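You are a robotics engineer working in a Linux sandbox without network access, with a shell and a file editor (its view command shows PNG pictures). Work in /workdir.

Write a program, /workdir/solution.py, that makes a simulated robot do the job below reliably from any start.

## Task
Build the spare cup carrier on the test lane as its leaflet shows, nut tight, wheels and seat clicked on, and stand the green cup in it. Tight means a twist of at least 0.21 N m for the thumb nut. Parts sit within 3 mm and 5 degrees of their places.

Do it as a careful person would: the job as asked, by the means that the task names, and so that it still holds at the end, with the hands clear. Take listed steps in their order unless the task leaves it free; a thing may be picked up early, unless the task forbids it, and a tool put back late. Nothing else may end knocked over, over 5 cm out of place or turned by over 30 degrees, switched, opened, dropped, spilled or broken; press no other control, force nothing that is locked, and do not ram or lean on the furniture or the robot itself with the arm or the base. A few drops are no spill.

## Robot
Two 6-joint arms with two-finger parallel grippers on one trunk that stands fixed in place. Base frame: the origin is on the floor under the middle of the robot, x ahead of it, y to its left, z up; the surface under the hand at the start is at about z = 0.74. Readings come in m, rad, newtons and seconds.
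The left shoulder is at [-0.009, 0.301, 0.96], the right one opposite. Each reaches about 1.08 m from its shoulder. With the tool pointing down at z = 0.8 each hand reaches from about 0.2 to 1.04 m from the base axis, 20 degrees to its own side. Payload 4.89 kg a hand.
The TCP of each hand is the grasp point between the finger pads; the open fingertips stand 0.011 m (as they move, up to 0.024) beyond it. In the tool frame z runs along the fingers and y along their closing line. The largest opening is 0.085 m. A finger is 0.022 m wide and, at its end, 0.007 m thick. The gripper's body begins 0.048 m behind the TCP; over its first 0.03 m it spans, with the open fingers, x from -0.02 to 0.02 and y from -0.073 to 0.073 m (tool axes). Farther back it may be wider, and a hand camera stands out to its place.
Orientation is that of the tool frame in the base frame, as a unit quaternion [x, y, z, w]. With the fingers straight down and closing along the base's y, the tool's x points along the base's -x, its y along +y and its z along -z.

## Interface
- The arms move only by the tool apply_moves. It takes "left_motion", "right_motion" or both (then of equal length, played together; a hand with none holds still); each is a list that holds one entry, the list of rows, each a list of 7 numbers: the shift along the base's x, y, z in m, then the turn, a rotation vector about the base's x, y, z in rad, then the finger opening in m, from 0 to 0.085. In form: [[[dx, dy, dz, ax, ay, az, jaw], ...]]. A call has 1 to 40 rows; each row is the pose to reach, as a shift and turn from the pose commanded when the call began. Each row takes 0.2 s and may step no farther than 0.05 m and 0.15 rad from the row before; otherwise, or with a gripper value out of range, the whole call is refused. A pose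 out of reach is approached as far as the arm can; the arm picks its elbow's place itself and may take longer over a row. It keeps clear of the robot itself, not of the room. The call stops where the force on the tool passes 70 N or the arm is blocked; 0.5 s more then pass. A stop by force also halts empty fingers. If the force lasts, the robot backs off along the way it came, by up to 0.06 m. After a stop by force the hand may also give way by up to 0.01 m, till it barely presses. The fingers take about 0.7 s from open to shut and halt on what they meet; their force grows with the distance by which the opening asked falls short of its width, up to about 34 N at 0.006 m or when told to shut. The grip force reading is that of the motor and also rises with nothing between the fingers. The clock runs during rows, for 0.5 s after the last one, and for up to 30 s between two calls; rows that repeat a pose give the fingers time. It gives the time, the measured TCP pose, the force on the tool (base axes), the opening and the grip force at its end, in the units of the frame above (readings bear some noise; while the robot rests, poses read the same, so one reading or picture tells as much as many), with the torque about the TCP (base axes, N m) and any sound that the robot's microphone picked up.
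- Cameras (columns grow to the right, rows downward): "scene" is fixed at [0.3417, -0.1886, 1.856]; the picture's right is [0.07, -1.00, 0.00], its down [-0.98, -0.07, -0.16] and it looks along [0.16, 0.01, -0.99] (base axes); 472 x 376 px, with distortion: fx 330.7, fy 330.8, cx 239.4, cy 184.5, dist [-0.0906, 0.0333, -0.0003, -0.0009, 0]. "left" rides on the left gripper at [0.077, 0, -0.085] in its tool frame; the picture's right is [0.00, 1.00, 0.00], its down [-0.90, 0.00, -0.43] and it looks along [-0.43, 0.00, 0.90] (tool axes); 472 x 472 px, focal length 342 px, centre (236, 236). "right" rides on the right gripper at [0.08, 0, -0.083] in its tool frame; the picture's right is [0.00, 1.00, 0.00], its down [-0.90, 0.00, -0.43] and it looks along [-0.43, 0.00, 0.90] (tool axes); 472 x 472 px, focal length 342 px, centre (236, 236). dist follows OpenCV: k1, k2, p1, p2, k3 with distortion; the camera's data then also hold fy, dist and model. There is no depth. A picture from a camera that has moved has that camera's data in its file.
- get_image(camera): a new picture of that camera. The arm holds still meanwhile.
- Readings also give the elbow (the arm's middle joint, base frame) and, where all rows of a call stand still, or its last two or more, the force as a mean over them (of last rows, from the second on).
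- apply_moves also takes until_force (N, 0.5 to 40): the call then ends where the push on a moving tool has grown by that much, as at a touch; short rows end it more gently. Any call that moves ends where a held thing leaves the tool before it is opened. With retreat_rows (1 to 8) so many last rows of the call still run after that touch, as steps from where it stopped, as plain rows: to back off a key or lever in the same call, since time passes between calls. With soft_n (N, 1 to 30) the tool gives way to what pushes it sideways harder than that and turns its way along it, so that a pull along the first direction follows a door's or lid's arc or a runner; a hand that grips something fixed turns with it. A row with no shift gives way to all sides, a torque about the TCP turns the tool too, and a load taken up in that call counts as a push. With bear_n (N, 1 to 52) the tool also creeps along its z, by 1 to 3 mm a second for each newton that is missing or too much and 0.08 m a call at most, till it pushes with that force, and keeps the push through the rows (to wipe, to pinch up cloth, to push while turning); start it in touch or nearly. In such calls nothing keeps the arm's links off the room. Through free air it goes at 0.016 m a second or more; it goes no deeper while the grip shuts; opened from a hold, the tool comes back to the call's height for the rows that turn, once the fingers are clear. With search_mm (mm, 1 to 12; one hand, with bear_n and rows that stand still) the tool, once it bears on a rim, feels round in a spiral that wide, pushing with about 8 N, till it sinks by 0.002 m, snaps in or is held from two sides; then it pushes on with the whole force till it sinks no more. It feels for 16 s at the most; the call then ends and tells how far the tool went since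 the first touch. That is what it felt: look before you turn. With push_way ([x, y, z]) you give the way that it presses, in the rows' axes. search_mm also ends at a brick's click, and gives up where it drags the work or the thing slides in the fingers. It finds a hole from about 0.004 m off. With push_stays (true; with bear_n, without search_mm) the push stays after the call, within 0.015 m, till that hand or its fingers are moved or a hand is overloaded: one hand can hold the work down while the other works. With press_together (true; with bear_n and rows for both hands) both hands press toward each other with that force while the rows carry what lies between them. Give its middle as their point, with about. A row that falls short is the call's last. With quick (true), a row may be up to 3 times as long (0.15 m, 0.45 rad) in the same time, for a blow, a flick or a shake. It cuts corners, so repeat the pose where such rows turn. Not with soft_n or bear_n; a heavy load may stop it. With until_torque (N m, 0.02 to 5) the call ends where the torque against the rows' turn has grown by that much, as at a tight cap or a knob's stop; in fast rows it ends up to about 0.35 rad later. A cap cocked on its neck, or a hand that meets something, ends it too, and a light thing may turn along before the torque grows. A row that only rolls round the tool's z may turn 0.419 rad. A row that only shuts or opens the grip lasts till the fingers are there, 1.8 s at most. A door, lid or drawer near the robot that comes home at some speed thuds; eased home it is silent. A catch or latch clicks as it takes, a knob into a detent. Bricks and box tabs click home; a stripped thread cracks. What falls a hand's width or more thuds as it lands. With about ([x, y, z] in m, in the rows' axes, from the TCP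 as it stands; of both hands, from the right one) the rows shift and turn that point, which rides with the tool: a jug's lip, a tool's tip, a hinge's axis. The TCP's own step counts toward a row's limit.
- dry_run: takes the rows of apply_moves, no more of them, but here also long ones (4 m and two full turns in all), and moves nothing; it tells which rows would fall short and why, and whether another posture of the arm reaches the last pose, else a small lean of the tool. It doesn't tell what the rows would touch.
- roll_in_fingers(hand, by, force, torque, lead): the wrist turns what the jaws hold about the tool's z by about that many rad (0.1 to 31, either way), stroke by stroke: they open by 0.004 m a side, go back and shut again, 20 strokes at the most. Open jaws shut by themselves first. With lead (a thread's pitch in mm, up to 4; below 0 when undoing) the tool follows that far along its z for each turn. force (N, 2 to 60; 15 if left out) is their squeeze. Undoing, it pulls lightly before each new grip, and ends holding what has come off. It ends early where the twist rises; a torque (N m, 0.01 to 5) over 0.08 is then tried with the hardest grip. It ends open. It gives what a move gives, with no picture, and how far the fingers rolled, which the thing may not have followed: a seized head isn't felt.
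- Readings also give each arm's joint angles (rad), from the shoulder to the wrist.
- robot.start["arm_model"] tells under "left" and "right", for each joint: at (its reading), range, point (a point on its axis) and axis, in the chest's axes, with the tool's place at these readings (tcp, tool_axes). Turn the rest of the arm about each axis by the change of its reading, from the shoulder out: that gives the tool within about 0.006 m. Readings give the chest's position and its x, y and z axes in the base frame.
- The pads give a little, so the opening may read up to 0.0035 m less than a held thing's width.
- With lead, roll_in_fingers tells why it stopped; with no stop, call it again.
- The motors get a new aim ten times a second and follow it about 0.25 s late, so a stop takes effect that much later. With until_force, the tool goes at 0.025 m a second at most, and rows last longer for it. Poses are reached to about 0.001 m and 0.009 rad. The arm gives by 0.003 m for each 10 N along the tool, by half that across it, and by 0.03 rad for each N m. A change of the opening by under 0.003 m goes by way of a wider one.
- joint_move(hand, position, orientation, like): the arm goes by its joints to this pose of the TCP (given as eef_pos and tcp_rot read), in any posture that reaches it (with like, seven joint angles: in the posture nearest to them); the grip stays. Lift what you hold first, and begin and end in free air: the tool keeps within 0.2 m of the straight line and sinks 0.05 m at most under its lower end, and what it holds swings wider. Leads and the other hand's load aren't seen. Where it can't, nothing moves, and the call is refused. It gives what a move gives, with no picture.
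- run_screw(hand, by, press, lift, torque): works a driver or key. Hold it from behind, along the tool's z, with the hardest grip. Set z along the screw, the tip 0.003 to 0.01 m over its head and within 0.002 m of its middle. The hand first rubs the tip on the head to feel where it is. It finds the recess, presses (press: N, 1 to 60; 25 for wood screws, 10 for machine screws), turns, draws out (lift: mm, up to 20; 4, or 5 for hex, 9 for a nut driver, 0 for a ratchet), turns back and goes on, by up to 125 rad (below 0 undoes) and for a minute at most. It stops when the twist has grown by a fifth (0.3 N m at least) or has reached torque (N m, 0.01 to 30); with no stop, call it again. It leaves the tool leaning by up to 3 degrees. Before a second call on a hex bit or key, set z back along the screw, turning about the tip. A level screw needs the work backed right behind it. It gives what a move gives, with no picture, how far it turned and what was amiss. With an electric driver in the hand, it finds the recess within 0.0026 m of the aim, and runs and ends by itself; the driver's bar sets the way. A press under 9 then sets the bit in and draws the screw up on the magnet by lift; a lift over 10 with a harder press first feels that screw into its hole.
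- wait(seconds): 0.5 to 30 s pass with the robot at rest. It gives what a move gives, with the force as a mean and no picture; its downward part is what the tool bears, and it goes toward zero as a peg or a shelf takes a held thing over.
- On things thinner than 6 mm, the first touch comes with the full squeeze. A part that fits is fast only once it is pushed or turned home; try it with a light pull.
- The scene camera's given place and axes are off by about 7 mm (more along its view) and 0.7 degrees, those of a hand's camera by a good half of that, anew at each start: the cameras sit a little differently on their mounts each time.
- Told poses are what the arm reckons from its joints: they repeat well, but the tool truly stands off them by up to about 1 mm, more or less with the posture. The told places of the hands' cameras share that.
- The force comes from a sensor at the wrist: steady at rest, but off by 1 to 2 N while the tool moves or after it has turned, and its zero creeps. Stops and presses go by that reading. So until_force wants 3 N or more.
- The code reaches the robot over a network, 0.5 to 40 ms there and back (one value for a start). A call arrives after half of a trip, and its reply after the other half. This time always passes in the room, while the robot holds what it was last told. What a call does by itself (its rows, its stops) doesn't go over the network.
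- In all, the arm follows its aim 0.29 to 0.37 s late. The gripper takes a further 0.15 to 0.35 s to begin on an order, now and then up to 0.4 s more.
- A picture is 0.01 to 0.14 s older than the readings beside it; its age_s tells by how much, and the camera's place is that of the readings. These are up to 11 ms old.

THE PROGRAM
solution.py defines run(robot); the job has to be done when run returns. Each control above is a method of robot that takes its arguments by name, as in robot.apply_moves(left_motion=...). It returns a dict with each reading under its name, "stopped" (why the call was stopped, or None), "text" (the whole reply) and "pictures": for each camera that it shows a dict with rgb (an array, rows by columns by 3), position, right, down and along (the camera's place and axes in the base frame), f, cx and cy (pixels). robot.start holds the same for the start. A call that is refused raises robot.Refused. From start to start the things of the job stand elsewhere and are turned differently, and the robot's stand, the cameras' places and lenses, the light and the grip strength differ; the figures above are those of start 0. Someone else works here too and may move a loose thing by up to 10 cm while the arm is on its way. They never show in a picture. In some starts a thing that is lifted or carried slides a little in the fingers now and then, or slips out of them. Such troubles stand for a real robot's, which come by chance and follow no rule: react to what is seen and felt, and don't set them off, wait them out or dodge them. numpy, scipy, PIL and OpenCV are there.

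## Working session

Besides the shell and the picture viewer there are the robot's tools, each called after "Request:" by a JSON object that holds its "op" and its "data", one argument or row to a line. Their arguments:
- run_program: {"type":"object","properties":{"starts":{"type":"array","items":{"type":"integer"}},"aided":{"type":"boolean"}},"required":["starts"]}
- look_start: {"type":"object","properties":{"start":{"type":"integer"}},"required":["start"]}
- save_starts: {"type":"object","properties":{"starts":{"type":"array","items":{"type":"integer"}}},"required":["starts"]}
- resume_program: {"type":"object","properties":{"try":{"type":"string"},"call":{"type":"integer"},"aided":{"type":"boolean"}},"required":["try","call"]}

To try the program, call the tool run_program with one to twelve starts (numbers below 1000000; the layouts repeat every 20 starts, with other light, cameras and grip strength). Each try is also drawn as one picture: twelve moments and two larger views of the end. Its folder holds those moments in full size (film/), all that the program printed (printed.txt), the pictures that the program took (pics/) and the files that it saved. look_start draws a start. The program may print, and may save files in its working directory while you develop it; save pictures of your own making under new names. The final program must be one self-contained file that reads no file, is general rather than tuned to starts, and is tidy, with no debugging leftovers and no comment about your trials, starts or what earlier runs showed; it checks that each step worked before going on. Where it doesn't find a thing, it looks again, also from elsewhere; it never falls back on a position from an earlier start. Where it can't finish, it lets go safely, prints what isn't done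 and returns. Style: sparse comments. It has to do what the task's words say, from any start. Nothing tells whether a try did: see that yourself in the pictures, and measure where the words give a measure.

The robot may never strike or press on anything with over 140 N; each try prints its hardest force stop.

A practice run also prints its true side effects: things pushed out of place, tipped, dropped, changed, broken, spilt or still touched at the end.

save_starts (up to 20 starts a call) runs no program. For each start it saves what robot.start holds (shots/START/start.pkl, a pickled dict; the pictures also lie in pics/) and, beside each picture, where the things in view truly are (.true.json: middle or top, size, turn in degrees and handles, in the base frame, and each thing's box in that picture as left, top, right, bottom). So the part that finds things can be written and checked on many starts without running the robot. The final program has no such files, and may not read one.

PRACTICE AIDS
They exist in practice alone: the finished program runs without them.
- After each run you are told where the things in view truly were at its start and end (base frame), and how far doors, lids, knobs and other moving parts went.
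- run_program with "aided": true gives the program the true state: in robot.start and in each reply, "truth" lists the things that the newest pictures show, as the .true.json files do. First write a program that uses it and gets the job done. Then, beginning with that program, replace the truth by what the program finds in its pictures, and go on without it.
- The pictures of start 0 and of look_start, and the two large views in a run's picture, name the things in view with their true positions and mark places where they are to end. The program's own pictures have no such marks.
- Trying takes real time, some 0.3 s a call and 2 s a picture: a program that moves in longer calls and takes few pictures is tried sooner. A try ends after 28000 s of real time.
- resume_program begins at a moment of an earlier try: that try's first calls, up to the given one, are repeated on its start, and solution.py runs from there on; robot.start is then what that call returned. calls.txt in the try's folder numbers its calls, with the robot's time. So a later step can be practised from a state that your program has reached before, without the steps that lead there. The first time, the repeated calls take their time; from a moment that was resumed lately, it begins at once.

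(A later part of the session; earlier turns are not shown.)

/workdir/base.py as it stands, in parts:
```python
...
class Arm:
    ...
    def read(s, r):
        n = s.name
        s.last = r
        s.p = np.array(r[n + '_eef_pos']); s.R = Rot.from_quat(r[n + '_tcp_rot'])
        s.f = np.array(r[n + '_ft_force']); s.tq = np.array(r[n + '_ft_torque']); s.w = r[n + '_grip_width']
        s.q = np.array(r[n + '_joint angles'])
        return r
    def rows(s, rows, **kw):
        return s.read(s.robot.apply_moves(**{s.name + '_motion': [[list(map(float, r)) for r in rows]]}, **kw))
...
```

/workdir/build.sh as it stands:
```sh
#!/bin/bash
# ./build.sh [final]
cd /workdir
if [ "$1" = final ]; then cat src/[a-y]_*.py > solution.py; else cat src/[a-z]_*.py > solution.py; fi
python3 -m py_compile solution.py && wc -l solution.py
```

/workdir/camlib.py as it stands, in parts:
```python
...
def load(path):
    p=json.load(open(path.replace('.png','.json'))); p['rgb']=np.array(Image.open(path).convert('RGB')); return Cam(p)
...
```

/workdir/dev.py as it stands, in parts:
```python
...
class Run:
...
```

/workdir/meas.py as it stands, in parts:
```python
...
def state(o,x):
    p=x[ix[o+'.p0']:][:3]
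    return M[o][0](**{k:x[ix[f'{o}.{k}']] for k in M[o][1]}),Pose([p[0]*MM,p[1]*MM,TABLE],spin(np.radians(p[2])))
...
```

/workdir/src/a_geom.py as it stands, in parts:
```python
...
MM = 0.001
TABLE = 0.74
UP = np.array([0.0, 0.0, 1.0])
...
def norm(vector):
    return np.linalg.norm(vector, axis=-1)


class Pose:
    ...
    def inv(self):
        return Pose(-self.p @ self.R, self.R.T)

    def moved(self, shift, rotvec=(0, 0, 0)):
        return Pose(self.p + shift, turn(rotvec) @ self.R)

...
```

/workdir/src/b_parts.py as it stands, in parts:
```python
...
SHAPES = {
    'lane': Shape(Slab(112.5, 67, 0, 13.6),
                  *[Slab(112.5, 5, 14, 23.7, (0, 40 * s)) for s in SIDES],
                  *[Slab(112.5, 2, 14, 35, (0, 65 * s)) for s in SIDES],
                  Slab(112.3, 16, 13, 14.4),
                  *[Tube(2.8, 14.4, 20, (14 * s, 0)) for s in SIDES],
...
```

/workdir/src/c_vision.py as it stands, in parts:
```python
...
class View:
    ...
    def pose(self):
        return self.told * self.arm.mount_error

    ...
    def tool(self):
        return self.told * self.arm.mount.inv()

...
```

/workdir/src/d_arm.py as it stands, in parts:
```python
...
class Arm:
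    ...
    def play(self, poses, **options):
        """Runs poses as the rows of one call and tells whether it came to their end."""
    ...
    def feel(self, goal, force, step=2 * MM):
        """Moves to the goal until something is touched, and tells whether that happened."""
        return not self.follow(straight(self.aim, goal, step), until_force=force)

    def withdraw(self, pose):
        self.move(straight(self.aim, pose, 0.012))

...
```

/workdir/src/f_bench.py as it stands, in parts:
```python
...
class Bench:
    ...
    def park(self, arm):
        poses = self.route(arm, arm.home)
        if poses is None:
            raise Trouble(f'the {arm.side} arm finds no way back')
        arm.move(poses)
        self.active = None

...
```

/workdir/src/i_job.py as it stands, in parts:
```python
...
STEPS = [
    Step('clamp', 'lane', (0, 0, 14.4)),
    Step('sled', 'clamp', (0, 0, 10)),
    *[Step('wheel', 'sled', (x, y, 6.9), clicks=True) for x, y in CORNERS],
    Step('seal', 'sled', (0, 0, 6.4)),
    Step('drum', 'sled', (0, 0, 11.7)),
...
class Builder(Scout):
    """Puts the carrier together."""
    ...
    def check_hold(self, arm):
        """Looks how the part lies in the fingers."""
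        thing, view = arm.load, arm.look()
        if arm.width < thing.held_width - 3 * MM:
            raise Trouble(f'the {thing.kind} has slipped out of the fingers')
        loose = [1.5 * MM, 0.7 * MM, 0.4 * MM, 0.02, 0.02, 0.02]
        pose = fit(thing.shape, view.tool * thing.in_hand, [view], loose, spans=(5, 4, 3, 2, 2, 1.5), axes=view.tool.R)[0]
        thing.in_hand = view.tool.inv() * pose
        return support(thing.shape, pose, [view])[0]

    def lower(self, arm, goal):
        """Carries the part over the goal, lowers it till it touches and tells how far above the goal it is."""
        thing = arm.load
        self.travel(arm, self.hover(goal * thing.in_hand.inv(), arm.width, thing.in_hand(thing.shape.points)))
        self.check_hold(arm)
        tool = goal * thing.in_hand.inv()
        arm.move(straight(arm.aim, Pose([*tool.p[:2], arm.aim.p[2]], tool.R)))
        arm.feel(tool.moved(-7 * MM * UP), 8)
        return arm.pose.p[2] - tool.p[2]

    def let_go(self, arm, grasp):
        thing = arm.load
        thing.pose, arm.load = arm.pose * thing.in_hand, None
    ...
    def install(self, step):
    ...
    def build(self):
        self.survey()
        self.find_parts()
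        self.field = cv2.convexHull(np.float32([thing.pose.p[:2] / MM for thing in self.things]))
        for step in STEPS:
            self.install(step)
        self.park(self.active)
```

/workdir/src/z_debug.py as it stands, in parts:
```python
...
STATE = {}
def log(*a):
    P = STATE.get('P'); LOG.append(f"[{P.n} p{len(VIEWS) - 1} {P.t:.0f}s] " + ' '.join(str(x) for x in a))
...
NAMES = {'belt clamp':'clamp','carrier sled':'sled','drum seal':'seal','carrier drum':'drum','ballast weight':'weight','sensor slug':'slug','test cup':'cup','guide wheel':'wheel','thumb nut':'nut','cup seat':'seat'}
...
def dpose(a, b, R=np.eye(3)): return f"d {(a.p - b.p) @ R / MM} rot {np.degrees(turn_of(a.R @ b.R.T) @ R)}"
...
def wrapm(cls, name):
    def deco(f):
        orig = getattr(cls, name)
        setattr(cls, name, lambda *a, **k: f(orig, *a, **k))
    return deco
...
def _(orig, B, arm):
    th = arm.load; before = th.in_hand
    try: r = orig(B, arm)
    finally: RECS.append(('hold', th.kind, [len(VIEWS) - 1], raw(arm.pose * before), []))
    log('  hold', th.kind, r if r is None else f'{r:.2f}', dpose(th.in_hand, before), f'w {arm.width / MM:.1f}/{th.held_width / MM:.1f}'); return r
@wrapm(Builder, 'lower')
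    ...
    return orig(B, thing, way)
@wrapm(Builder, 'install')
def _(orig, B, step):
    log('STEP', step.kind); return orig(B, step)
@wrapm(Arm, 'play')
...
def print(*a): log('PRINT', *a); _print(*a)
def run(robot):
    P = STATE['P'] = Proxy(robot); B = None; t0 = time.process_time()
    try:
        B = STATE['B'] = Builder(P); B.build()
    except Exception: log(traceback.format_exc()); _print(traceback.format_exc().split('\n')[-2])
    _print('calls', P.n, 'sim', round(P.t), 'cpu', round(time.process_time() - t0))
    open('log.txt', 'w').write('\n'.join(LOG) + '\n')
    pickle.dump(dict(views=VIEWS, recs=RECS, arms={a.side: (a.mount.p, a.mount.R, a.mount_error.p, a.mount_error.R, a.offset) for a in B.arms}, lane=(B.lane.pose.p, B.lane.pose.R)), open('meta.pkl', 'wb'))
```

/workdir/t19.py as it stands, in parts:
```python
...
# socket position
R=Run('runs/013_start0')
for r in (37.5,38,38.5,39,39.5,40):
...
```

```bash
cd /workdir && cat > t20.py <<'EOF'
from dev import *
for d in ['013_start0']+[f'014_start{i}' for i in (1,2,3,5,6)]:
    R=Run('runs/'+d); rows=[]
    for tag,kind,ns,p,oth in R.recs:
        if tag=='measure' and len(ns)==2 and abs(p.p[2]-TABLE)<0.005 and kind!='lane':
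            a=[json.load(open(R.files[n].replace('.png','.json')))['age_s'] for n in ns]
            rows.append((a[0],a[1],(p.p[2]-TABLE)/MM,R.m['views'][ns[0]][1][0],kind))
    print(d,' '.join(f'{k[:2]}{s}:{a:.2f}/{b:.2f}/{z:.1f}' for a,b,z,s,k in rows))
EOF
python3 t20.py; grep -o '"age_s": [0-9.]*' -h runs/014_start2/pics/*.json | sort | awk '{print $2}' | tr '\n' ' '
```

```text
013_start0 clr:0.02/0.03/-1.7 slr:0.02/0.04/-0.4 whr:0.04/0.04/-1.2 whr:0.02/0.03/-0.1 whr:0.04/0.02/0.1 whr:0.04/0.02/-0.4 whr:0.04/0.02/-0.2 whr:0.04/0.02/-0.0 whr:0.04/0.02/0.1 whr:0.02/0.04/-0.3 drl:0.04/0.04/-0.5 nul:0.04/0.01/-0.6 wel:0.03/0.03/-0.7 wer:0.03/0.03/-1.4 slr:0.02/0.02/-0.9 slr:0.02/0.04/-0.3 ser:0.04/0.03/-0.1 cur:0.02/0.03/0.8
014_start1 clr:0.12/0.11/-1.4 slr:0.13/0.11/-0.3 whr:0.12/0.11/-0.8 whr:0.13/0.12/-0.0 whr:0.13/0.11/-0.1 whr:0.12/0.10/-0.4 drl:0.13/0.12/-0.7 nur:0.11/0.10/-1.0 nur:0.12/0.12/-0.8 wer:0.10/0.11/0.1
014_start2 clr:0.02/0.05/-1.5 slr:0.02/0.05/-0.6 whr:0.04/0.01/-0.9 whr:0.03/0.03/-0.6 whr:0.04/0.03/-0.8 whr:0.01/0.03/-0.4 drl:0.04/0.02/-0.9
014_start3 clr:0.03/0.03/-1.8 slr:0.04/0.02/-0.6 whr:0.02/0.03/-1.2 whr:0.02/0.04/-1.3 whr:0.02/0.02/-1.2 whr:0.02/0.04/-0.7 whr:0.04/0.04/-0.1 drl:0.03/0.04/-0.6 nul:0.05/0.04/-0.5 wel:0.03/0.02/-0.3 wer:0.05/0.02/0.3 slr:0.05/0.03/-0.4
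014_start5 clr:0.03/0.04/-1.5 slr:0.03/0.01/-0.6 whr:0.04/0.02/-1.3 whr:0.03/0.02/-0.3 whr:0.04/0.04/-0.9 whr:0.02/0.05/-0.1 drl:0.04/0.02/-0.8 nur:0.04/0.02/-1.6 wer:0.04/0.04/-0.6 wer:0.02/0.03/-0.7 slr:0.03/0.04/-0.9
014_start6 clr:0.03/0.03/-1.4 slr:0.02/0.04/-0.9 whr:0.05/0.02/-1.3 whr:0.02/0.02/-1.3 whr:0.04/0.02/-0.9 whr:0.04/0.03/-0.7 whr:0.03/0.03/-1.2 drl:0.03/0.02/-0.8 nul:0.03/0.02/-1.1 wer:0.03/0.04/-0.5 wer:0.02/0.05/-0.3 slr:0.03/0.04/-1.0 slr:0.02/0.04/-0.6 ser:0.02/0.04/-0.0 cur:0.03/0.03/3.3
0.014 0.015 0.015 0.015 0.016 0.016 0.018 0.02 0.02 0.02 0.021 0.021 0.021 0.021 0.022 0.024 0.024 0.025 0.026 0.026 0.026 0.026 0.027 0.027 0.027 0.027 0.027 0.027 0.027 0.028 0.028 0.028 0.028 0.029 0.029 0.03 0.03 0.03 0.03 0.031 0.031 0.031 0.032 0.032 0.033 0.033 0.033 0.033 0.034 0.034 0.035 0.035 0.035 0.036 0.037 0.038 0.038 0.038 0.038 0.038 0.038 0.038 0.039 0.04 0.04 0.041 0.041 0.042 0.042 0.042 0.042 0.042 0.043 0.043 0.045 0.046 0.046 0.046 0.047 0.047 0.047 0.049 
```

```bash
cd /workdir && cp solution.py sol_prev.py && cat > solution.py <<'EOF'
import numpy as np
from scipy.spatial.transform import Rotation as Ro
np.set_printoptions(precision=2, suppress=True, linewidth=200)
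def run(robot):
    r = robot.start; p = np.array(r['right_eef_pos']); R = Ro.from_quat(r['right_tcp_rot'])
    def go(d, a=(0,0,0), n=None, still=0, tag='', **k):
        nonlocal p, R
        d = np.array(d, float); a = np.array(a, float)
        n = n or int(max(1, np.ceil(np.linalg.norm(d) / 0.03), np.ceil(np.linalg.norm(a)/0.1)))
        rows = [[*(d * (i + 1) / n), *(a * (i + 1) / n), 0.03] for i in range(n)]; rows += [rows[-1]] * still
        r = robot.apply_moves(right_motion=[[list(map(float, x)) for x in rows]], **k)
        p = p + d; R = Ro.from_rotvec(a) * R
        print(tag, d * 1000, a, n, still, 'lag', (r['right_eef_pos'] - p) * 1000, (Ro.from_quat(r['right_tcp_rot']) * R.inv()).as_rotvec() * 1000, 'F', np.array(r['right_ft_force']), r['t'], list(r['pictures']), 'truth' in r and len(r['truth']))
        return r
    go((0.1, 0.0, -0.1)); go((0,0,0)); go((0,0,0), n=5)
    go((0.1, 0.1, 0), (0, 0, 1.0)); go((0,0,0)); go((0,0,0), n=5)
    go((0, 0, -0.03), n=15, until_force=8, tag='feel'); go((0,0,0))
    go((0.001, 0, 0)); go((0.0005, 0, 0)); go((0, 0.0005, 0)); go((0, -0.001, 0)); go((0, -0.0003, 0))
    go((0, 0, 0.03)); go((0, 0, -0.03), n=15, until_force=8, tag='feel')
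    go((0.15, 0.1, 0.03), (0, 0, -2.0)); go((0,0,0)); go((0, 0, -0.03), n=15, until_force=8, tag='feel'); go((0,0,0))
    go((-0.15, -0.1, 0.03), (0, 0.4, 0)); go((0,0,0)); go((0, 0, -0.03), n=15, until_force=8, tag='feel'); r = go((0,0,0))
    print(r['text'])
EOF
```

```text
(no output)
```

Request:
{"op": "run_program", "data": {
  "starts": [1],
  "aided": true
}}

```text
start 1: the program ran to its end; ended at 40 s after 23 calls; force stops 0; side effects: none; picture: runs/015_start1/film.png
truly, at the start (base frame, m): belt clamp middle [0.422, -0.422, 0.761], turned -164.0 degrees; carrier sled middle [0.63, 0.077, 0.761], turned 51.0 degrees; drum seal middle [0.808, -0.09, 0.752], turned -88.0 degrees; carrier drum middle [0.868, 0.167, 0.759], turned 1.0 degrees; ballast weight middle [0.583, -0.361, 0.751], turned -28.0 degrees; sensor slug middle [0.588, -0.538, 0.753], turned -20.0 degrees; ballast weight middle [0.982, -0.435, 0.751], turned 115.0 degrees; sensor slug middle [0.52, -0.337, 0.753], turned -76.0 degrees; test cup middle [0.885, -0.434, 0.793], turned -99.0 degrees; guide wheel middle [0.525, -0.147, 0.747], turned -72.0 degrees; guide wheel middle [0.766, -0.406, 0.747], turned -107.0 degrees; guide wheel middle [0.606, -0.295, 0.747], turned -139.0 degrees; guide wheel middle [0.836, -0.541, 0.747], turned -165.0 degrees; thumb nut middle [0.663, -0.498, 0.747], turned -59.0 degrees; cup seat middle [0.822, -0.245, 0.754], turned 90.0 degrees; seal rest middle [0.808, -0.09, 0.745], turned -88.0 degrees
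truly, at the end (base frame, m): belt clamp middle [0.422, -0.422, 0.761], turned -164.0 degrees; carrier sled middle [0.63, 0.077, 0.761], turned 51.0 degrees; drum seal middle [0.808, -0.09, 0.752], turned -88.0 degrees; carrier drum middle [0.868, 0.167, 0.759], turned 1.0 degrees; ballast weight middle [0.583, -0.361, 0.751], turned -28.0 degrees; sensor slug middle [0.588, -0.538, 0.753], turned -20.0 degrees; sensor slug middle [0.52, -0.337, 0.753], turned -76.0 degrees; guide wheel middle [0.525, -0.147, 0.747], turned -72.0 degrees; guide wheel middle [0.606, -0.295, 0.747], turned -139.0 degrees; thumb nut middle [0.663, -0.498, 0.747], turned -59.0 degrees; cup seat middle [0.822, -0.245, 0.754], turned 90.0 degrees; seal rest middle [0.808, -0.09, 0.745], turned -88.0 degrees; carrier leaflet middle [0.994, -0.14, 0.873], turned -90.0 degrees
 [0.1 0.2 0.9] 12.9 [] 16
 [0. 0. 0.] [0. 0. 0.] 1 0 lag [-0.7  0.2  0.2] [ 0.    0.   -3.15] F [ 0.1 -0.1  1. ] 13.8 [] 16
 [1. 0. 0.] [0. 0. 0.] 1 0 lag [-0.7  0.   0.2] [ 0.    0.   -3.15] F [ 0.3 -0.4  0.7] 14.6 [] 16
 [0.5 0.  0. ] [0. 0. 0.] 1 0 lag [-0.3 -0.1  0.2] [ 0.    0.   -3.15] F [-0.1  0.1  0.4] 15.5 [] 16
 [0.  0.5 0. ] [0. 0. 0.] 1 0 lag [-0.3 -0.5  0.2] [ 0.    0.   -3.15] F [0.1 0.1 0. ] 16.3 [] 16
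 [ 0. -1.  0.] [0. 0. 0.] 1 0 lag [-0.3  0.5  0.2] [ 0.    0.   -3.15] F [0.  0.2 0.1] 17.2 [] 16
 [ 0.  -0.3  0. ] [0. 0. 0.] 1 0 lag [-0.5 -0.2  0.2] [ 0.    0.   -3.15] F [0.4 0.2 0. ] 18.0 [] 16
 [ 0.  0. 30.] [0. 0. 0.] 1 0 lag [-0.6 -0.4 -0.4] [ 0.    0.   -3.15] F [ 0.6 -0.1  0.3] 18.9 [] 16
feel [  0.   0. -30.] [0. 0. 0.] 15 0 lag [-0.4 -0.3  0.3] [ 0.    0.   -3.15] F [ 0.1 -0.2  0.2] 22.5 [] 16
 [150. 100.  30.] [ 0.  0. -2.] 20 0 lag [-0.1 -0.4 -0.2] [-3.36  6.39  0.9 ] F [ 1.  -2.2  2.7] 27.1 [] 16
 [0. 0. 0.] [0. 0. 0.] 1 0 lag [ 0.  -0.5  0. ] [-2.56  3.67  5.37] F [ 1.  -2.4  2.6] 28.0 [] 16
feel [  0.   0. -30.] [0. 0. 0.] 15 0 lag [ 0.  -0.5  0.4] [-3.36  6.39  5.37] F [0.2 0.3 0.4] 31.6 [] 16
 [0. 0. 0.] [0. 0. 0.] 1 0 lag [ 0.  -0.5  0.6] [-4.31  4.63  5.37] F [0.1 0.2 0.5] 32.5 [] 16
 [-150. -100.   30.] [0.  0.4 0. ] 7 0 lag [-0.8 -0.8  0.4] [ 0.98 -1.76 -2.52] F [1.  0.2 0.1] 34.5 [] 16
 [0. 0. 0.] [0. 0. 0.] 1 0 lag [-0.5 -0.4  0.2] [ 0.19  0.9  -2.36] F [0.5 0.6 0.4] 35.4 [] 16
feel [  0.   0. -30.] [0. 0. 0.] 15 0 lag [-0.5 -0.6  0.3] [ 0.19  0.9  -2.36] F [-0.1  0.6  0.2] 39.0 [] 16
 [0. 0. 0.] [0. 0. 0.] 1 0 lag [-0.5 -0.6  0.4] [ 0.19  0.9  -2.36] F [-0.2  0.6  0.3] 39.9 [] 16
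t: 39.9
left_eef_pos: [0.5599, 0.0253, 1.0352]
left_tcp_rot: [0.0, 1.0, 0.0, 0.0]
left_ft_force: [0.2, -0.2, 0.3]
left_mean force: [0.27, -0.08, 0.07]
left_ft_torque: [0.02, 0.03, -0.01]
left_grip_width: 0.0851
left_grasp_force: 0.2
left_joint angles: [0.457, 0.335, 0.0, 1.452, 1.787, 1.571, 0.457]
left_elbow: [0.182, 0.3518, 1.3609]
right_eef_pos: [0.6484, -0.3553, 0.9085]
right_tcp_rot: [0.47, 0.86, -0.095, -0.175]
right_ft_force: [-0.2, 0.6, 0.3]
right_mean force: [0.01, 0.68, 0.25]
right_ft_torque: [-0.1, -0.04, 0.06]
right_grip_width: 0.0303
right_grasp_force: 0.1
right_joint angles: [-0.103, 0.545, 0.0, 1.429, 1.574, 1.609, 0.906]
right_elbow: [0.2791, -0.4361, 1.3241]
right joints allow a turn about the tool's z of: [2.094, -3.84]
chest position: [0.0001, -0.0001, 0.9601]
chest axes: [[1.0, 0.0, 0.0], [0.0, 1.0, 0.0], [0.0, 0.0, 1.0]]
```

```bash
cd /workdir && python3 - <<'EOF'
import re
def sub(path, a, b):
    s = open(path).read(); assert s.count(a) == 1, (path, a, s.count(a)); open(path, 'w').write(s.replace(a, b))
sub('src/d_arm.py', '''    def withdraw(self, pose):''', '''    def press(self, force, **options):
        self.play([self.aim] * 6, bear_n=force, push_way=[0, 0, -1], **options)

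    def withdraw(self, pose):''')
sub('src/i_job.py', '''        arm.feel(tool.moved(-7 * MM * UP), 8)
        return arm.pose.p[2] - tool.p[2]
''', '''        arm.feel(tool.moved(-7 * MM * UP), 8)
        if arm.pose.p[2] - tool.p[2] > 3.3 * MM:
            arm.press(12, search_mm=4)
        return arm.pose.p[2] - tool.p[2]
''')
sub('src/i_job.py', '''loose = [1.5 * MM, 0.7 * MM, 0.4 * MM, 0.02, 0.02, 0.02]''', '''loose = [0.15 * MM, 0.7 * MM, 1.5 * MM, 0.02, 0.02, 0.02]''')
s = open('src/z_debug.py').read()
s = s.replace('''@wrapm(Builder, 'install')
def _(orig, B, step):
    log('STEP', step.kind); return orig(B, step)''', '''def enc(x):
    if isinstance(x, Pose): return ('#pose', x.p, x.R)
    if isinstance(x, Thing): return ('#thing', id(x), {k: enc(v) for k, v in vars(x).items() if k != 'shape'})
    if isinstance(x, Arm): return ('#arm', id(x), {k: enc(v) for k, v in vars(x).items() if k != 'robot'})
    if isinstance(x, (list, tuple)): return ('#list', type(x), [enc(v) for v in x])
    return x
def dec(x, robot, memo):
    if not isinstance(x, tuple): return x
    if x[0] == '#pose': return Pose(x[1], x[2])
    if x[0] == '#list': return x[1](dec(v, robot, memo) for v in x[2])
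    if x[1] not in memo:
        o = memo[x[1]] = object.__new__(Thing if x[0] == '#thing' else Arm)
        vars(o).update({k: dec(v, robot, memo) for k, v in x[2].items()})
        if x[0] == '#thing': o.shape = SHAPES[o.kind]
        else: o.robot = robot
    return memo[x[1]]
@wrapm(Builder, 'install')
def _(orig, B, step):
    k = STEPS.index(step); log('STEP', step.kind)
    if k >= STATE.get('until', 99): raise SystemExit
    pickle.dump((k, STATE['P'].n, {a: enc(v) for a, v in vars(B).items() if a not in ('robot', 'drawn', 'views')}), open(f'state{k}.pkl', 'wb'))
    return orig(B, step)
def true_off(arm):
    th = arm.load; T = [t for t in arm.robot.last.get('truth') or [] if th and NAMES.get(t['name']) == th.kind]
    if not T: return ''
    p = (arm.pose * th.in_hand)(UP * T[0]['size'][2] / 2); t = min(T, key=lambda t: norm(t['centre'] - p))
    return f"true in tool {((t['centre'] - p) @ arm.pose.R / MM).round(1)} tilt {t['tilt']}"
@wrapm(Arm, 'feel')
def _(orig, arm, goal, *a, **k):
    r = orig(arm, goal, *a, **k)
    if arm.load: log('  feel', r, dpose(arm.pose, goal, goal.R), true_off(arm))
    return r
@wrapm(Arm, 'press')
def _(orig, arm, *a, **k):
    p = arm.pose; r = orig(arm, *a, **k)
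    log('  PRESS', a, k, dpose(arm.pose, p, p.R), true_off(arm), np.array(arm.robot.last[arm.side + '_ft_force']), [l for l in arm.text.split('\\n') if not l.startswith(('left_', 'right', 'left ', 'chest', 't:', 'hardest', 'stops'))]); return r''')
s = s.replace('''w {arm.width / MM:.1f}/{th.held_width / MM:.1f}'); return r''', '''w {arm.width / MM:.1f}/{th.held_width / MM:.1f}', true_off(arm)); return r''')
s = s.replace('''        B = STATE['B'] = Builder(P); B.build()
    except Exception''', '''        exec(open('/workdir/debug_cfg.py').read(), globals())
        if 'arm_model' in robot.start and 'left' in robot.start['pictures'] and not robot.start['t']:
            B = STATE['B'] = Builder(P); B.build()
        else:
            k, P.n, state = pickle.load(open(STATE['resume'], 'rb')); memo = {}
            B = STATE['B'] = object.__new__(Builder); B.robot, B.drawn, B.views = P, (None, None), []
            vars(B).update({a: dec(v, P, memo) for a, v in state.items()})
            for step in STEPS[k:]: B.install(step)
            B.park(B.active)
    except SystemExit: pass
    except Exception''')
open('src/z_debug.py', 'w').write(s)
EOF
echo "STATE['until'] = 6" > debug_cfg.py; ./build.sh; grep -c snap runs/014_start*/log.txt; grep -h -B1 -A1 heard runs/014_start6/log.txt | cut -c1-150
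```

```text
1434 solution.py
runs/014_start1/log.txt:1
runs/014_start2/log.txt:0
runs/014_start3/log.txt:0
runs/014_start4/log.txt:0
runs/014_start5/log.txt:3
runs/014_start6/log.txt:4
[110 p45 219s]   hold wheel 0.50 d [ 0.33 -0.25  0.06] rot [ 0.08 -0.08 -0.  ] w 21.6/21.6
[112 p45 223s]    !! heard: snap
[112 p45 223s]   lower gap -0.8 touch [-0.2  0.4  0.7]
--
[132 p52 249s]   hold wheel 0.55 d [ 0.33 -0.36  0.05] rot [-0.14 -0.35 -0.  ] w 21.6/21.6
[134 p52 254s]    !! heard: snap
[134 p52 254s]   lower gap -0.4 touch [0.4 0.  0.9]
--
[189 p72 328s]   hold wheel 0.60 d [ 0.31 -0.45  0.  ] rot [-0.12 -0.23 -0.02] w 21.9/21.9
[191 p72 333s]    !! heard: snap
[191 p72 333s]   lower gap 0.1 touch [0.2 0.  0.9]
--
[371 p128 760s]   hold seat 0.74 d [ 1.51 -0.28  0.13] rot [-0.13  0.22  0.  ] w 15.7/15.7
[373 p128 765s]    !! heard: snap
[373 p128 765s]   lower gap 0.1 touch [ 0.7  0.6 -0.2]
```

Request:
{"op": "run_program", "data": {
  "starts": [1,2,3,6,7,8],
  "aided": true
}}

```text
start 1: the program ran to its end; ended at 341 s after 192 calls; force stops 0; side effects: none; picture: runs/016_start1/film.png
truly, at the start (base frame, m): belt clamp middle [0.422, -0.422, 0.761], turned -164.0 degrees; carrier sled middle [0.63, 0.077, 0.761], turned 51.0 degrees; drum seal middle [0.808, -0.09, 0.752], turned -88.0 degrees; carrier drum middle [0.868, 0.167, 0.759], turned 1.0 degrees; ballast weight middle [0.583, -0.361, 0.751], turned -28.0 degrees; sensor slug middle [0.588, -0.538, 0.753], turned -20.0 degrees; ballast weight middle [0.982, -0.435, 0.751], turned 115.0 degrees; sensor slug middle [0.52, -0.337, 0.753], turned -76.0 degrees; test cup middle [0.885, -0.434, 0.793], turned -99.0 degrees; guide wheel middle [0.525, -0.147, 0.747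], turned -72.0 degrees; guide wheel middle [0.766, -0.406, 0.747], turned -107.0 degrees; guide wheel middle [0.606, -0.295, 0.747], turned -139.0 degrees; guide wheel middle [0.836, -0.541, 0.747], turned -165.0 degrees; thumb nut middle [0.663, -0.498, 0.747], turned -59.0 degrees; cup seat middle [0.822, -0.245, 0.754], turned 90.0 degrees; seal rest middle [0.808, -0.09, 0.745], turned -88.0 degrees
truly, at the end (base frame, m): belt clamp middle [0.682, -0.14, 0.775], turned -92.0 degrees; carrier sled middle [0.682, -0.141, 0.785], turned 88.0 degrees; drum seal middle [0.808, -0.09, 0.752], turned -88.0 degrees; carrier drum middle [0.868, 0.167, 0.759], turned 1.0 degrees; sensor slug middle [0.588, -0.538, 0.753], turned -20.0 degrees; ballast weight middle [0.982, -0.435, 0.751], turned 115.0 degrees; test cup middle [0.885, -0.434, 0.793], turned -99.0 degrees; guide wheel middle [0.734, -0.083, 0.779], turned -73.0 degrees; guide wheel middle [0.634, -0.079, 0.779], turned -80.0 degrees; guide wheel middle [0.63, -0.199, 0.779], turned -134.0 degrees; guide wheel middle [0.73, -0.203, 0.779], turned -164.0 degrees; thumb nut middle [0.663, -0.498, 0.747], turned -59.0 degrees; cup seat middle [0.828, -0.274, 0.754], turned 90.0 degrees; seal rest middle [0.808, -0.09, 0.745], turned -88.0 degrees; carrier leaflet middle [0.994, -0.14, 0.873], turned -90.0 degrees; orange valve cap middle [0.612, 0.37, 0.756], turned 90.0 degrees
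calls 192 sim 341 cpu 75

start 2: the program ran to its end; ended at 319 s after 189 calls; force stops 0; side effects: none; picture: runs/016_start2/film.png
truly, at the start (base frame, m): belt clamp middle [0.751, -0.303, 0.761], turned 93.0 degrees; carrier sled middle [0.769, 0.156, 0.761], turned -40.0 degrees; drum seal middle [0.964, -0.092, 0.752], turned -113.0 degrees; carrier drum middle [0.941, 0.143, 0.759], turned 88.0 degrees; ballast weight middle [0.703, -0.344, 0.751], turned -166.0 degrees; sensor slug middle [0.633, -0.182, 0.753], turned 86.0 degrees; ballast weight middle [0.853, -0.423, 0.751], turned -28.0 degrees; sensor slug middle [0.748, -0.08, 0.753], turned 76.0 degrees; test cup middle [1.035, -0.445, 0.793], turned -52.0 degrees; guide wheel middle [0.697, -0.441, 0.747], turned -20.0 degrees; guide wheel middle [0.66, -0.119, 0.747], turned 52.0 degrees; guide wheel middle [0.745, -0.039, 0.747], turned -52.0 degrees; guide wheel middle [0.692, -0.167, 0.747], turned -29.0 degrees; thumb nut middle [0.895, -0.493, 0.747], turned 177.0 degrees; cup seat middle [0.929, -0.265, 0.754], turned 120.0 degrees; orange valve cap middle [0.762, 0.42, 0.756], turned 90.0 degrees
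truly, at the end (base frame, m): belt clamp middle [0.832, -0.09, 0.775], turned 90.0 degrees; carrier sled middle [0.833, -0.09, 0.785], turned -91.0 degrees; drum seal middle [0.964, -0.092, 0.752], turned -113.0 degrees; carrier drum middle [0.941, 0.143, 0.759], turned 88.0 degrees; sensor slug middle [0.633, -0.182, 0.753], turned 86.0 degrees; ballast weight middle [0.853, -0.423, 0.751], turned -28.0 degrees; sensor slug middle [0.748, -0.08, 0.753], turned 76.0 degrees; test cup middle [1.035, -0.445, 0.793], turned -52.0 degrees; guide wheel middle [0.883, -0.03, 0.779], turned 9.0 degrees; guide wheel middle [0.782, -0.149, 0.779], turned 44.0 degrees; guide wheel middle [0.783, -0.029, 0.779], turned -53.0 degrees; guide wheel middle [0.882, -0.15, 0.779], turned -30.0 degrees; thumb nut middle [0.895, -0.493, 0.747], turned 177.0 degrees; cup seat middle [0.929, -0.265, 0.754], turned 120.0 degrees; seal rest middle [0.964, -0.092, 0.745], turned -113.0 degrees; carrier leaflet middle [1.144, -0.09, 0.873], turned -90.0 degrees
calls 189 sim 319 cpu 75

start 3: the program ran to its end; ended at 326 s after 186 calls; force stops 0; side effects: none; picture: runs/016_start3/film.png
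truly, at the start (base frame, m): belt clamp middle [0.479, -0.467, 0.761], turned -6.0 degrees; carrier sled middle [0.566, 0.181, 0.761], turned -172.0 degrees; drum seal middle [0.809, 0.033, 0.752], turned -120.0 degrees; carrier drum middle [0.767, 0.203, 0.759], turned -176.0 degrees; ballast weight middle [0.571, 0.025, 0.751], turned -25.0 degrees; sensor slug middle [0.91, -0.436, 0.753], turned -151.0 degrees; ballast weight middle [0.618, -0.426, 0.751], turned -49.0 degrees; sensor slug middle [0.573, -0.584, 0.753], turned 37.0 degrees; test cup middle [0.565, -0.276, 0.793], turned 53.0 degrees; guide wheel middle [0.821, -0.558, 0.747], turned -132.0 degrees; guide wheel middle [0.693, -0.407, 0.747], turned -83.0 degrees; guide wheel middle [0.669, -0.362, 0.747], turned 171.0 degrees; guide wheel middle [0.713, -0.548, 0.747], turned 84.0 degrees; thumb nut middle [0.555, -0.157, 0.747], turned 179.0 degrees; cup seat middle [0.8, -0.29, 0.754], turned 102.0 degrees; seal rest middle [0.809, 0.033, 0.745], turned -120.0 degrees
truly, at the end (base frame, m): belt clamp middle [0.682, -0.14, 0.775], turned 92.0 degrees; carrier sled middle [0.682, -0.141, 0.785], turned 92.0 degrees; drum seal middle [0.809, 0.033, 0.752], turned -120.0 degrees; carrier drum middle [0.767, 0.203, 0.759], turned -176.0 degrees; ballast weight middle [0.571, 0.025, 0.751], turned -25.0 degrees; sensor slug middle [0.573, -0.584, 0.753], turned 37.0 degrees; test cup middle [0.565, -0.276, 0.793], turned 53.0 degrees; guide wheel middle [0.734, -0.199, 0.779], turned -109.0 degrees; guide wheel middle [0.631, -0.082, 0.779], turned -52.0 degrees; guide wheel middle [0.731, -0.079, 0.779], turned -165.0 degrees; guide wheel middle [0.634, -0.202, 0.779], turned 114.0 degrees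; thumb nut middle [0.555, -0.157, 0.747], turned 179.0 degrees; cup seat middle [0.8, -0.29, 0.754], turned 102.0 degrees; carrier leaflet middle [0.994, -0.14, 0.873], turned -90.0 degrees; seal rest middle [0.809, 0.033, 0.745], turned -120.0 degrees; orange valve cap middle [0.612, 0.37, 0.756], turned 90.0 degrees
calls 186 sim 326 cpu 73

start 6: the program ran to its end; ended at 345 s after 195 calls; force stops 0; side effects: none; picture: runs/016_start6/film.png
truly, at the start (base frame, m): belt clamp middle [0.613, -0.416, 0.761], turned -167.0 degrees; carrier sled middle [0.416, 0.166, 0.761], turned 168.0 degrees; drum seal middle [0.712, 0.009, 0.752], turned -82.0 degrees; carrier drum middle [0.726, 0.214, 0.759], turned -173.0 degrees; ballast weight middle [0.753, -0.315, 0.751], turned -70.0 degrees; sensor slug middle [0.646, -0.501, 0.753], turned 158.0 degrees; ballast weight middle [0.337, -0.364, 0.751], turned -73.0 degrees; sensor slug middle [0.458, -0.188, 0.753], turned 141.0 degrees; test cup middle [0.551, -0.51, 0.793], turned 15.0 degrees; guide wheel middle [0.611, -0.325, 0.747], turned -100.0 degrees; guide wheel middle [0.44, -0.324, 0.747], turned -18.0 degrees; guide wheel middle [0.726, -0.452, 0.747], turned 102.0 degrees; guide wheel middle [0.51, -0.323, 0.747], turned -102.0 degrees; thumb nut middle [0.553, -0.269, 0.747], turned -71.0 degrees; cup seat middle [0.712, -0.185, 0.754], turned 85.0 degrees; seal rest middle [0.712, 0.009, 0.745], turned -82.0 degrees
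truly, at the end (base frame, m): belt clamp middle [0.582, -0.09, 0.775], turned -90.0 degrees; carrier sled middle [0.581, -0.09, 0.785], turned 90.0 degrees; drum seal middle [0.712, 0.009, 0.752], turned -82.0 degrees; carrier drum middle [0.726, 0.214, 0.759], turned -173.0 degrees; sensor slug middle [0.646, -0.501, 0.753], turned 158.0 degrees; ballast weight middle [0.337, -0.364, 0.751], turned -73.0 degrees; sensor slug middle [0.458, -0.188, 0.753], turned 141.0 degrees; guide wheel middle [0.531, -0.03, 0.779], turned -71.0 degrees; guide wheel middle [0.631, -0.03, 0.779], turned 11.0 degrees; guide wheel middle [0.631, -0.15, 0.779], turned 125.0 degrees; guide wheel middle [0.531, -0.15, 0.779], turned -80.0 degrees; thumb nut middle [0.553, -0.269, 0.747], turned -71.0 degrees; cup seat middle [0.712, -0.185, 0.754], turned 85.0 degrees; seal rest middle [0.712, 0.009, 0.745], turned -82.0 degrees; carrier leaflet middle [0.894, -0.09, 0.873], turned -90.0 degrees; orange valve cap middle [0.512, 0.42, 0.756], turned 90.0 degrees
the clamp is not where it was seen
calls 195 sim 345 cpu 78

start 7: the program ran to its end; ended at 313 s after 185 calls; force stops 0; side effects: none; picture: runs/016_start7/film.png
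truly, at the start (base frame, m): belt clamp middle [0.944, -0.385, 0.761], turned -170.0 degrees; carrier sled middle [0.705, 0.18, 0.761], turned -144.0 degrees; drum seal middle [0.874, -0.002, 0.752], turned -90.0 degrees; carrier drum middle [0.943, 0.259, 0.759], turned 177.0 degrees; ballast weight middle [0.842, -0.276, 0.751], turned -138.0 degrees; sensor slug middle [0.592, -0.131, 0.753], turned -22.0 degrees; ballast weight middle [0.666, -0.225, 0.751], turned 126.0 degrees; sensor slug middle [0.925, -0.325, 0.753], turned 73.0 degrees; test cup middle [0.889, -0.47, 0.793], turned -84.0 degrees; guide wheel middle [0.535, -0.13, 0.747], turned -123.0 degrees; guide wheel middle [0.51, -0.251, 0.747], turned 38.0 degrees; guide wheel middle [0.619, -0.317, 0.747], turned -70.0 degrees; guide wheel middle [0.666, -0.3, 0.747], turned -85.0 degrees; thumb nut middle [0.674, -0.515, 0.747], turned 76.0 degrees; cup seat middle [0.867, -0.175, 0.754], turned 86.0 degrees; orange valve cap middle [0.662, 0.42, 0.756], turned 90.0 degrees
truly, at the end (base frame, m): belt clamp middle [0.733, -0.09, 0.776], turned -90.0 degrees; carrier sled middle [0.733, -0.091, 0.785], turned -90.0 degrees; drum seal middle [0.874, -0.002, 0.752], turned -90.0 degrees; carrier drum middle [0.943, 0.259, 0.759], turned 177.0 degrees; ballast weight middle [0.842, -0.276, 0.751], turned -138.0 degrees; sensor slug middle [0.592, -0.131, 0.753], turned -22.0 degrees; ballast weight middle [0.666, -0.225, 0.751], turned 126.0 degrees; sensor slug middle [0.925, -0.325, 0.753], turned 73.0 degrees; test cup middle [0.889, -0.47, 0.793], turned -84.0 degrees; guide wheel middle [0.783, -0.151, 0.779], turned -130.0 degrees; guide wheel middle [0.683, -0.151, 0.779], turned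 46.0 degrees; guide wheel middle [0.783, -0.031, 0.78], turned -51.0 degrees; guide wheel middle [0.683, -0.031, 0.779], turned -62.0 degrees; thumb nut middle [0.674, -0.515, 0.747], turned 76.0 degrees; cup seat middle [0.867, -0.175, 0.754], turned 86.0 degrees; seal rest middle [0.874, -0.002, 0.745], turned -90.0 degrees
calls 185 sim 313 cpu 74

start 8: the program ran to its end; ended at 327 s after 190 calls; force stops 0; side effects: none; picture: runs/016_start8/film.png
truly, at the start (base frame, m): belt clamp middle [0.56, -0.324, 0.761], turned -170.0 degrees; carrier sled middle [0.631, 0.121, 0.761], turned -105.0 degrees; drum seal middle [0.845, 0.085, 0.752], turned -81.0 degrees; carrier drum middle [0.85, 0.256, 0.759], turned 176.0 degrees; ballast weight middle [0.629, -0.211, 0.751], turned -125.0 degrees; sensor slug middle [0.546, -0.267, 0.753], turned 158.0 degrees; ballast weight middle [0.508, -0.191, 0.751], turned 60.0 degrees; sensor slug middle [0.827, -0.389, 0.753], turned -32.0 degrees; test cup middle [0.952, -0.393, 0.793], turned 33.0 degrees; guide wheel middle [0.705, -0.369, 0.747], turned -45.0 degrees; guide wheel middle [0.596, -0.152, 0.747], turned 93.0 degrees; guide wheel middle [0.614, 0.002, 0.747], turned 141.0 degrees; guide wheel middle [0.577, -0.484, 0.747], turned 44.0 degrees; thumb nut middle [0.719, -0.29, 0.747], turned -173.0 degrees; cup seat middle [0.86, -0.166, 0.754], turned 100.0 degrees; seal rest middle [0.845, 0.085, 0.745], turned -81.0 degrees
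truly, at the end (base frame, m): belt clamp middle [0.732, -0.09, 0.775], turned -89.0 degrees; carrier sled middle [0.731, -0.089, 0.785], turned -89.0 degrees; drum seal middle [0.845, 0.085, 0.752], turned -81.0 degrees; carrier drum middle [0.85, 0.256, 0.759], turned 176.0 degrees; ballast weight middle [0.629, -0.211, 0.751], turned -125.0 degrees; sensor slug middle [0.546, -0.267, 0.753], turned 158.0 degrees; ballast weight middle [0.508, -0.191, 0.751], turned 60.0 degrees; test cup middle [0.952, -0.393, 0.793], turned 33.0 degrees; guide wheel middle [0.781, -0.029, 0.779], turned -15.0 degrees; guide wheel middle [0.682, -0.15, 0.779], turned 91.0 degrees; guide wheel middle [0.782, -0.149, 0.779], turned 125.0 degrees; guide wheel middle [0.681, -0.03, 0.779], turned 81.0 degrees; thumb nut middle [0.719, -0.29, 0.747], turned -173.0 degrees; cup seat middle [0.86, -0.166, 0.754], turned 100.0 degrees; seal rest middle [0.845, 0.085, 0.745], turned -81.0 degrees; carrier leaflet middle [1.044, -0.09, 0.873], turned -90.0 degrees
calls 190 sim 327 cpu 72
```

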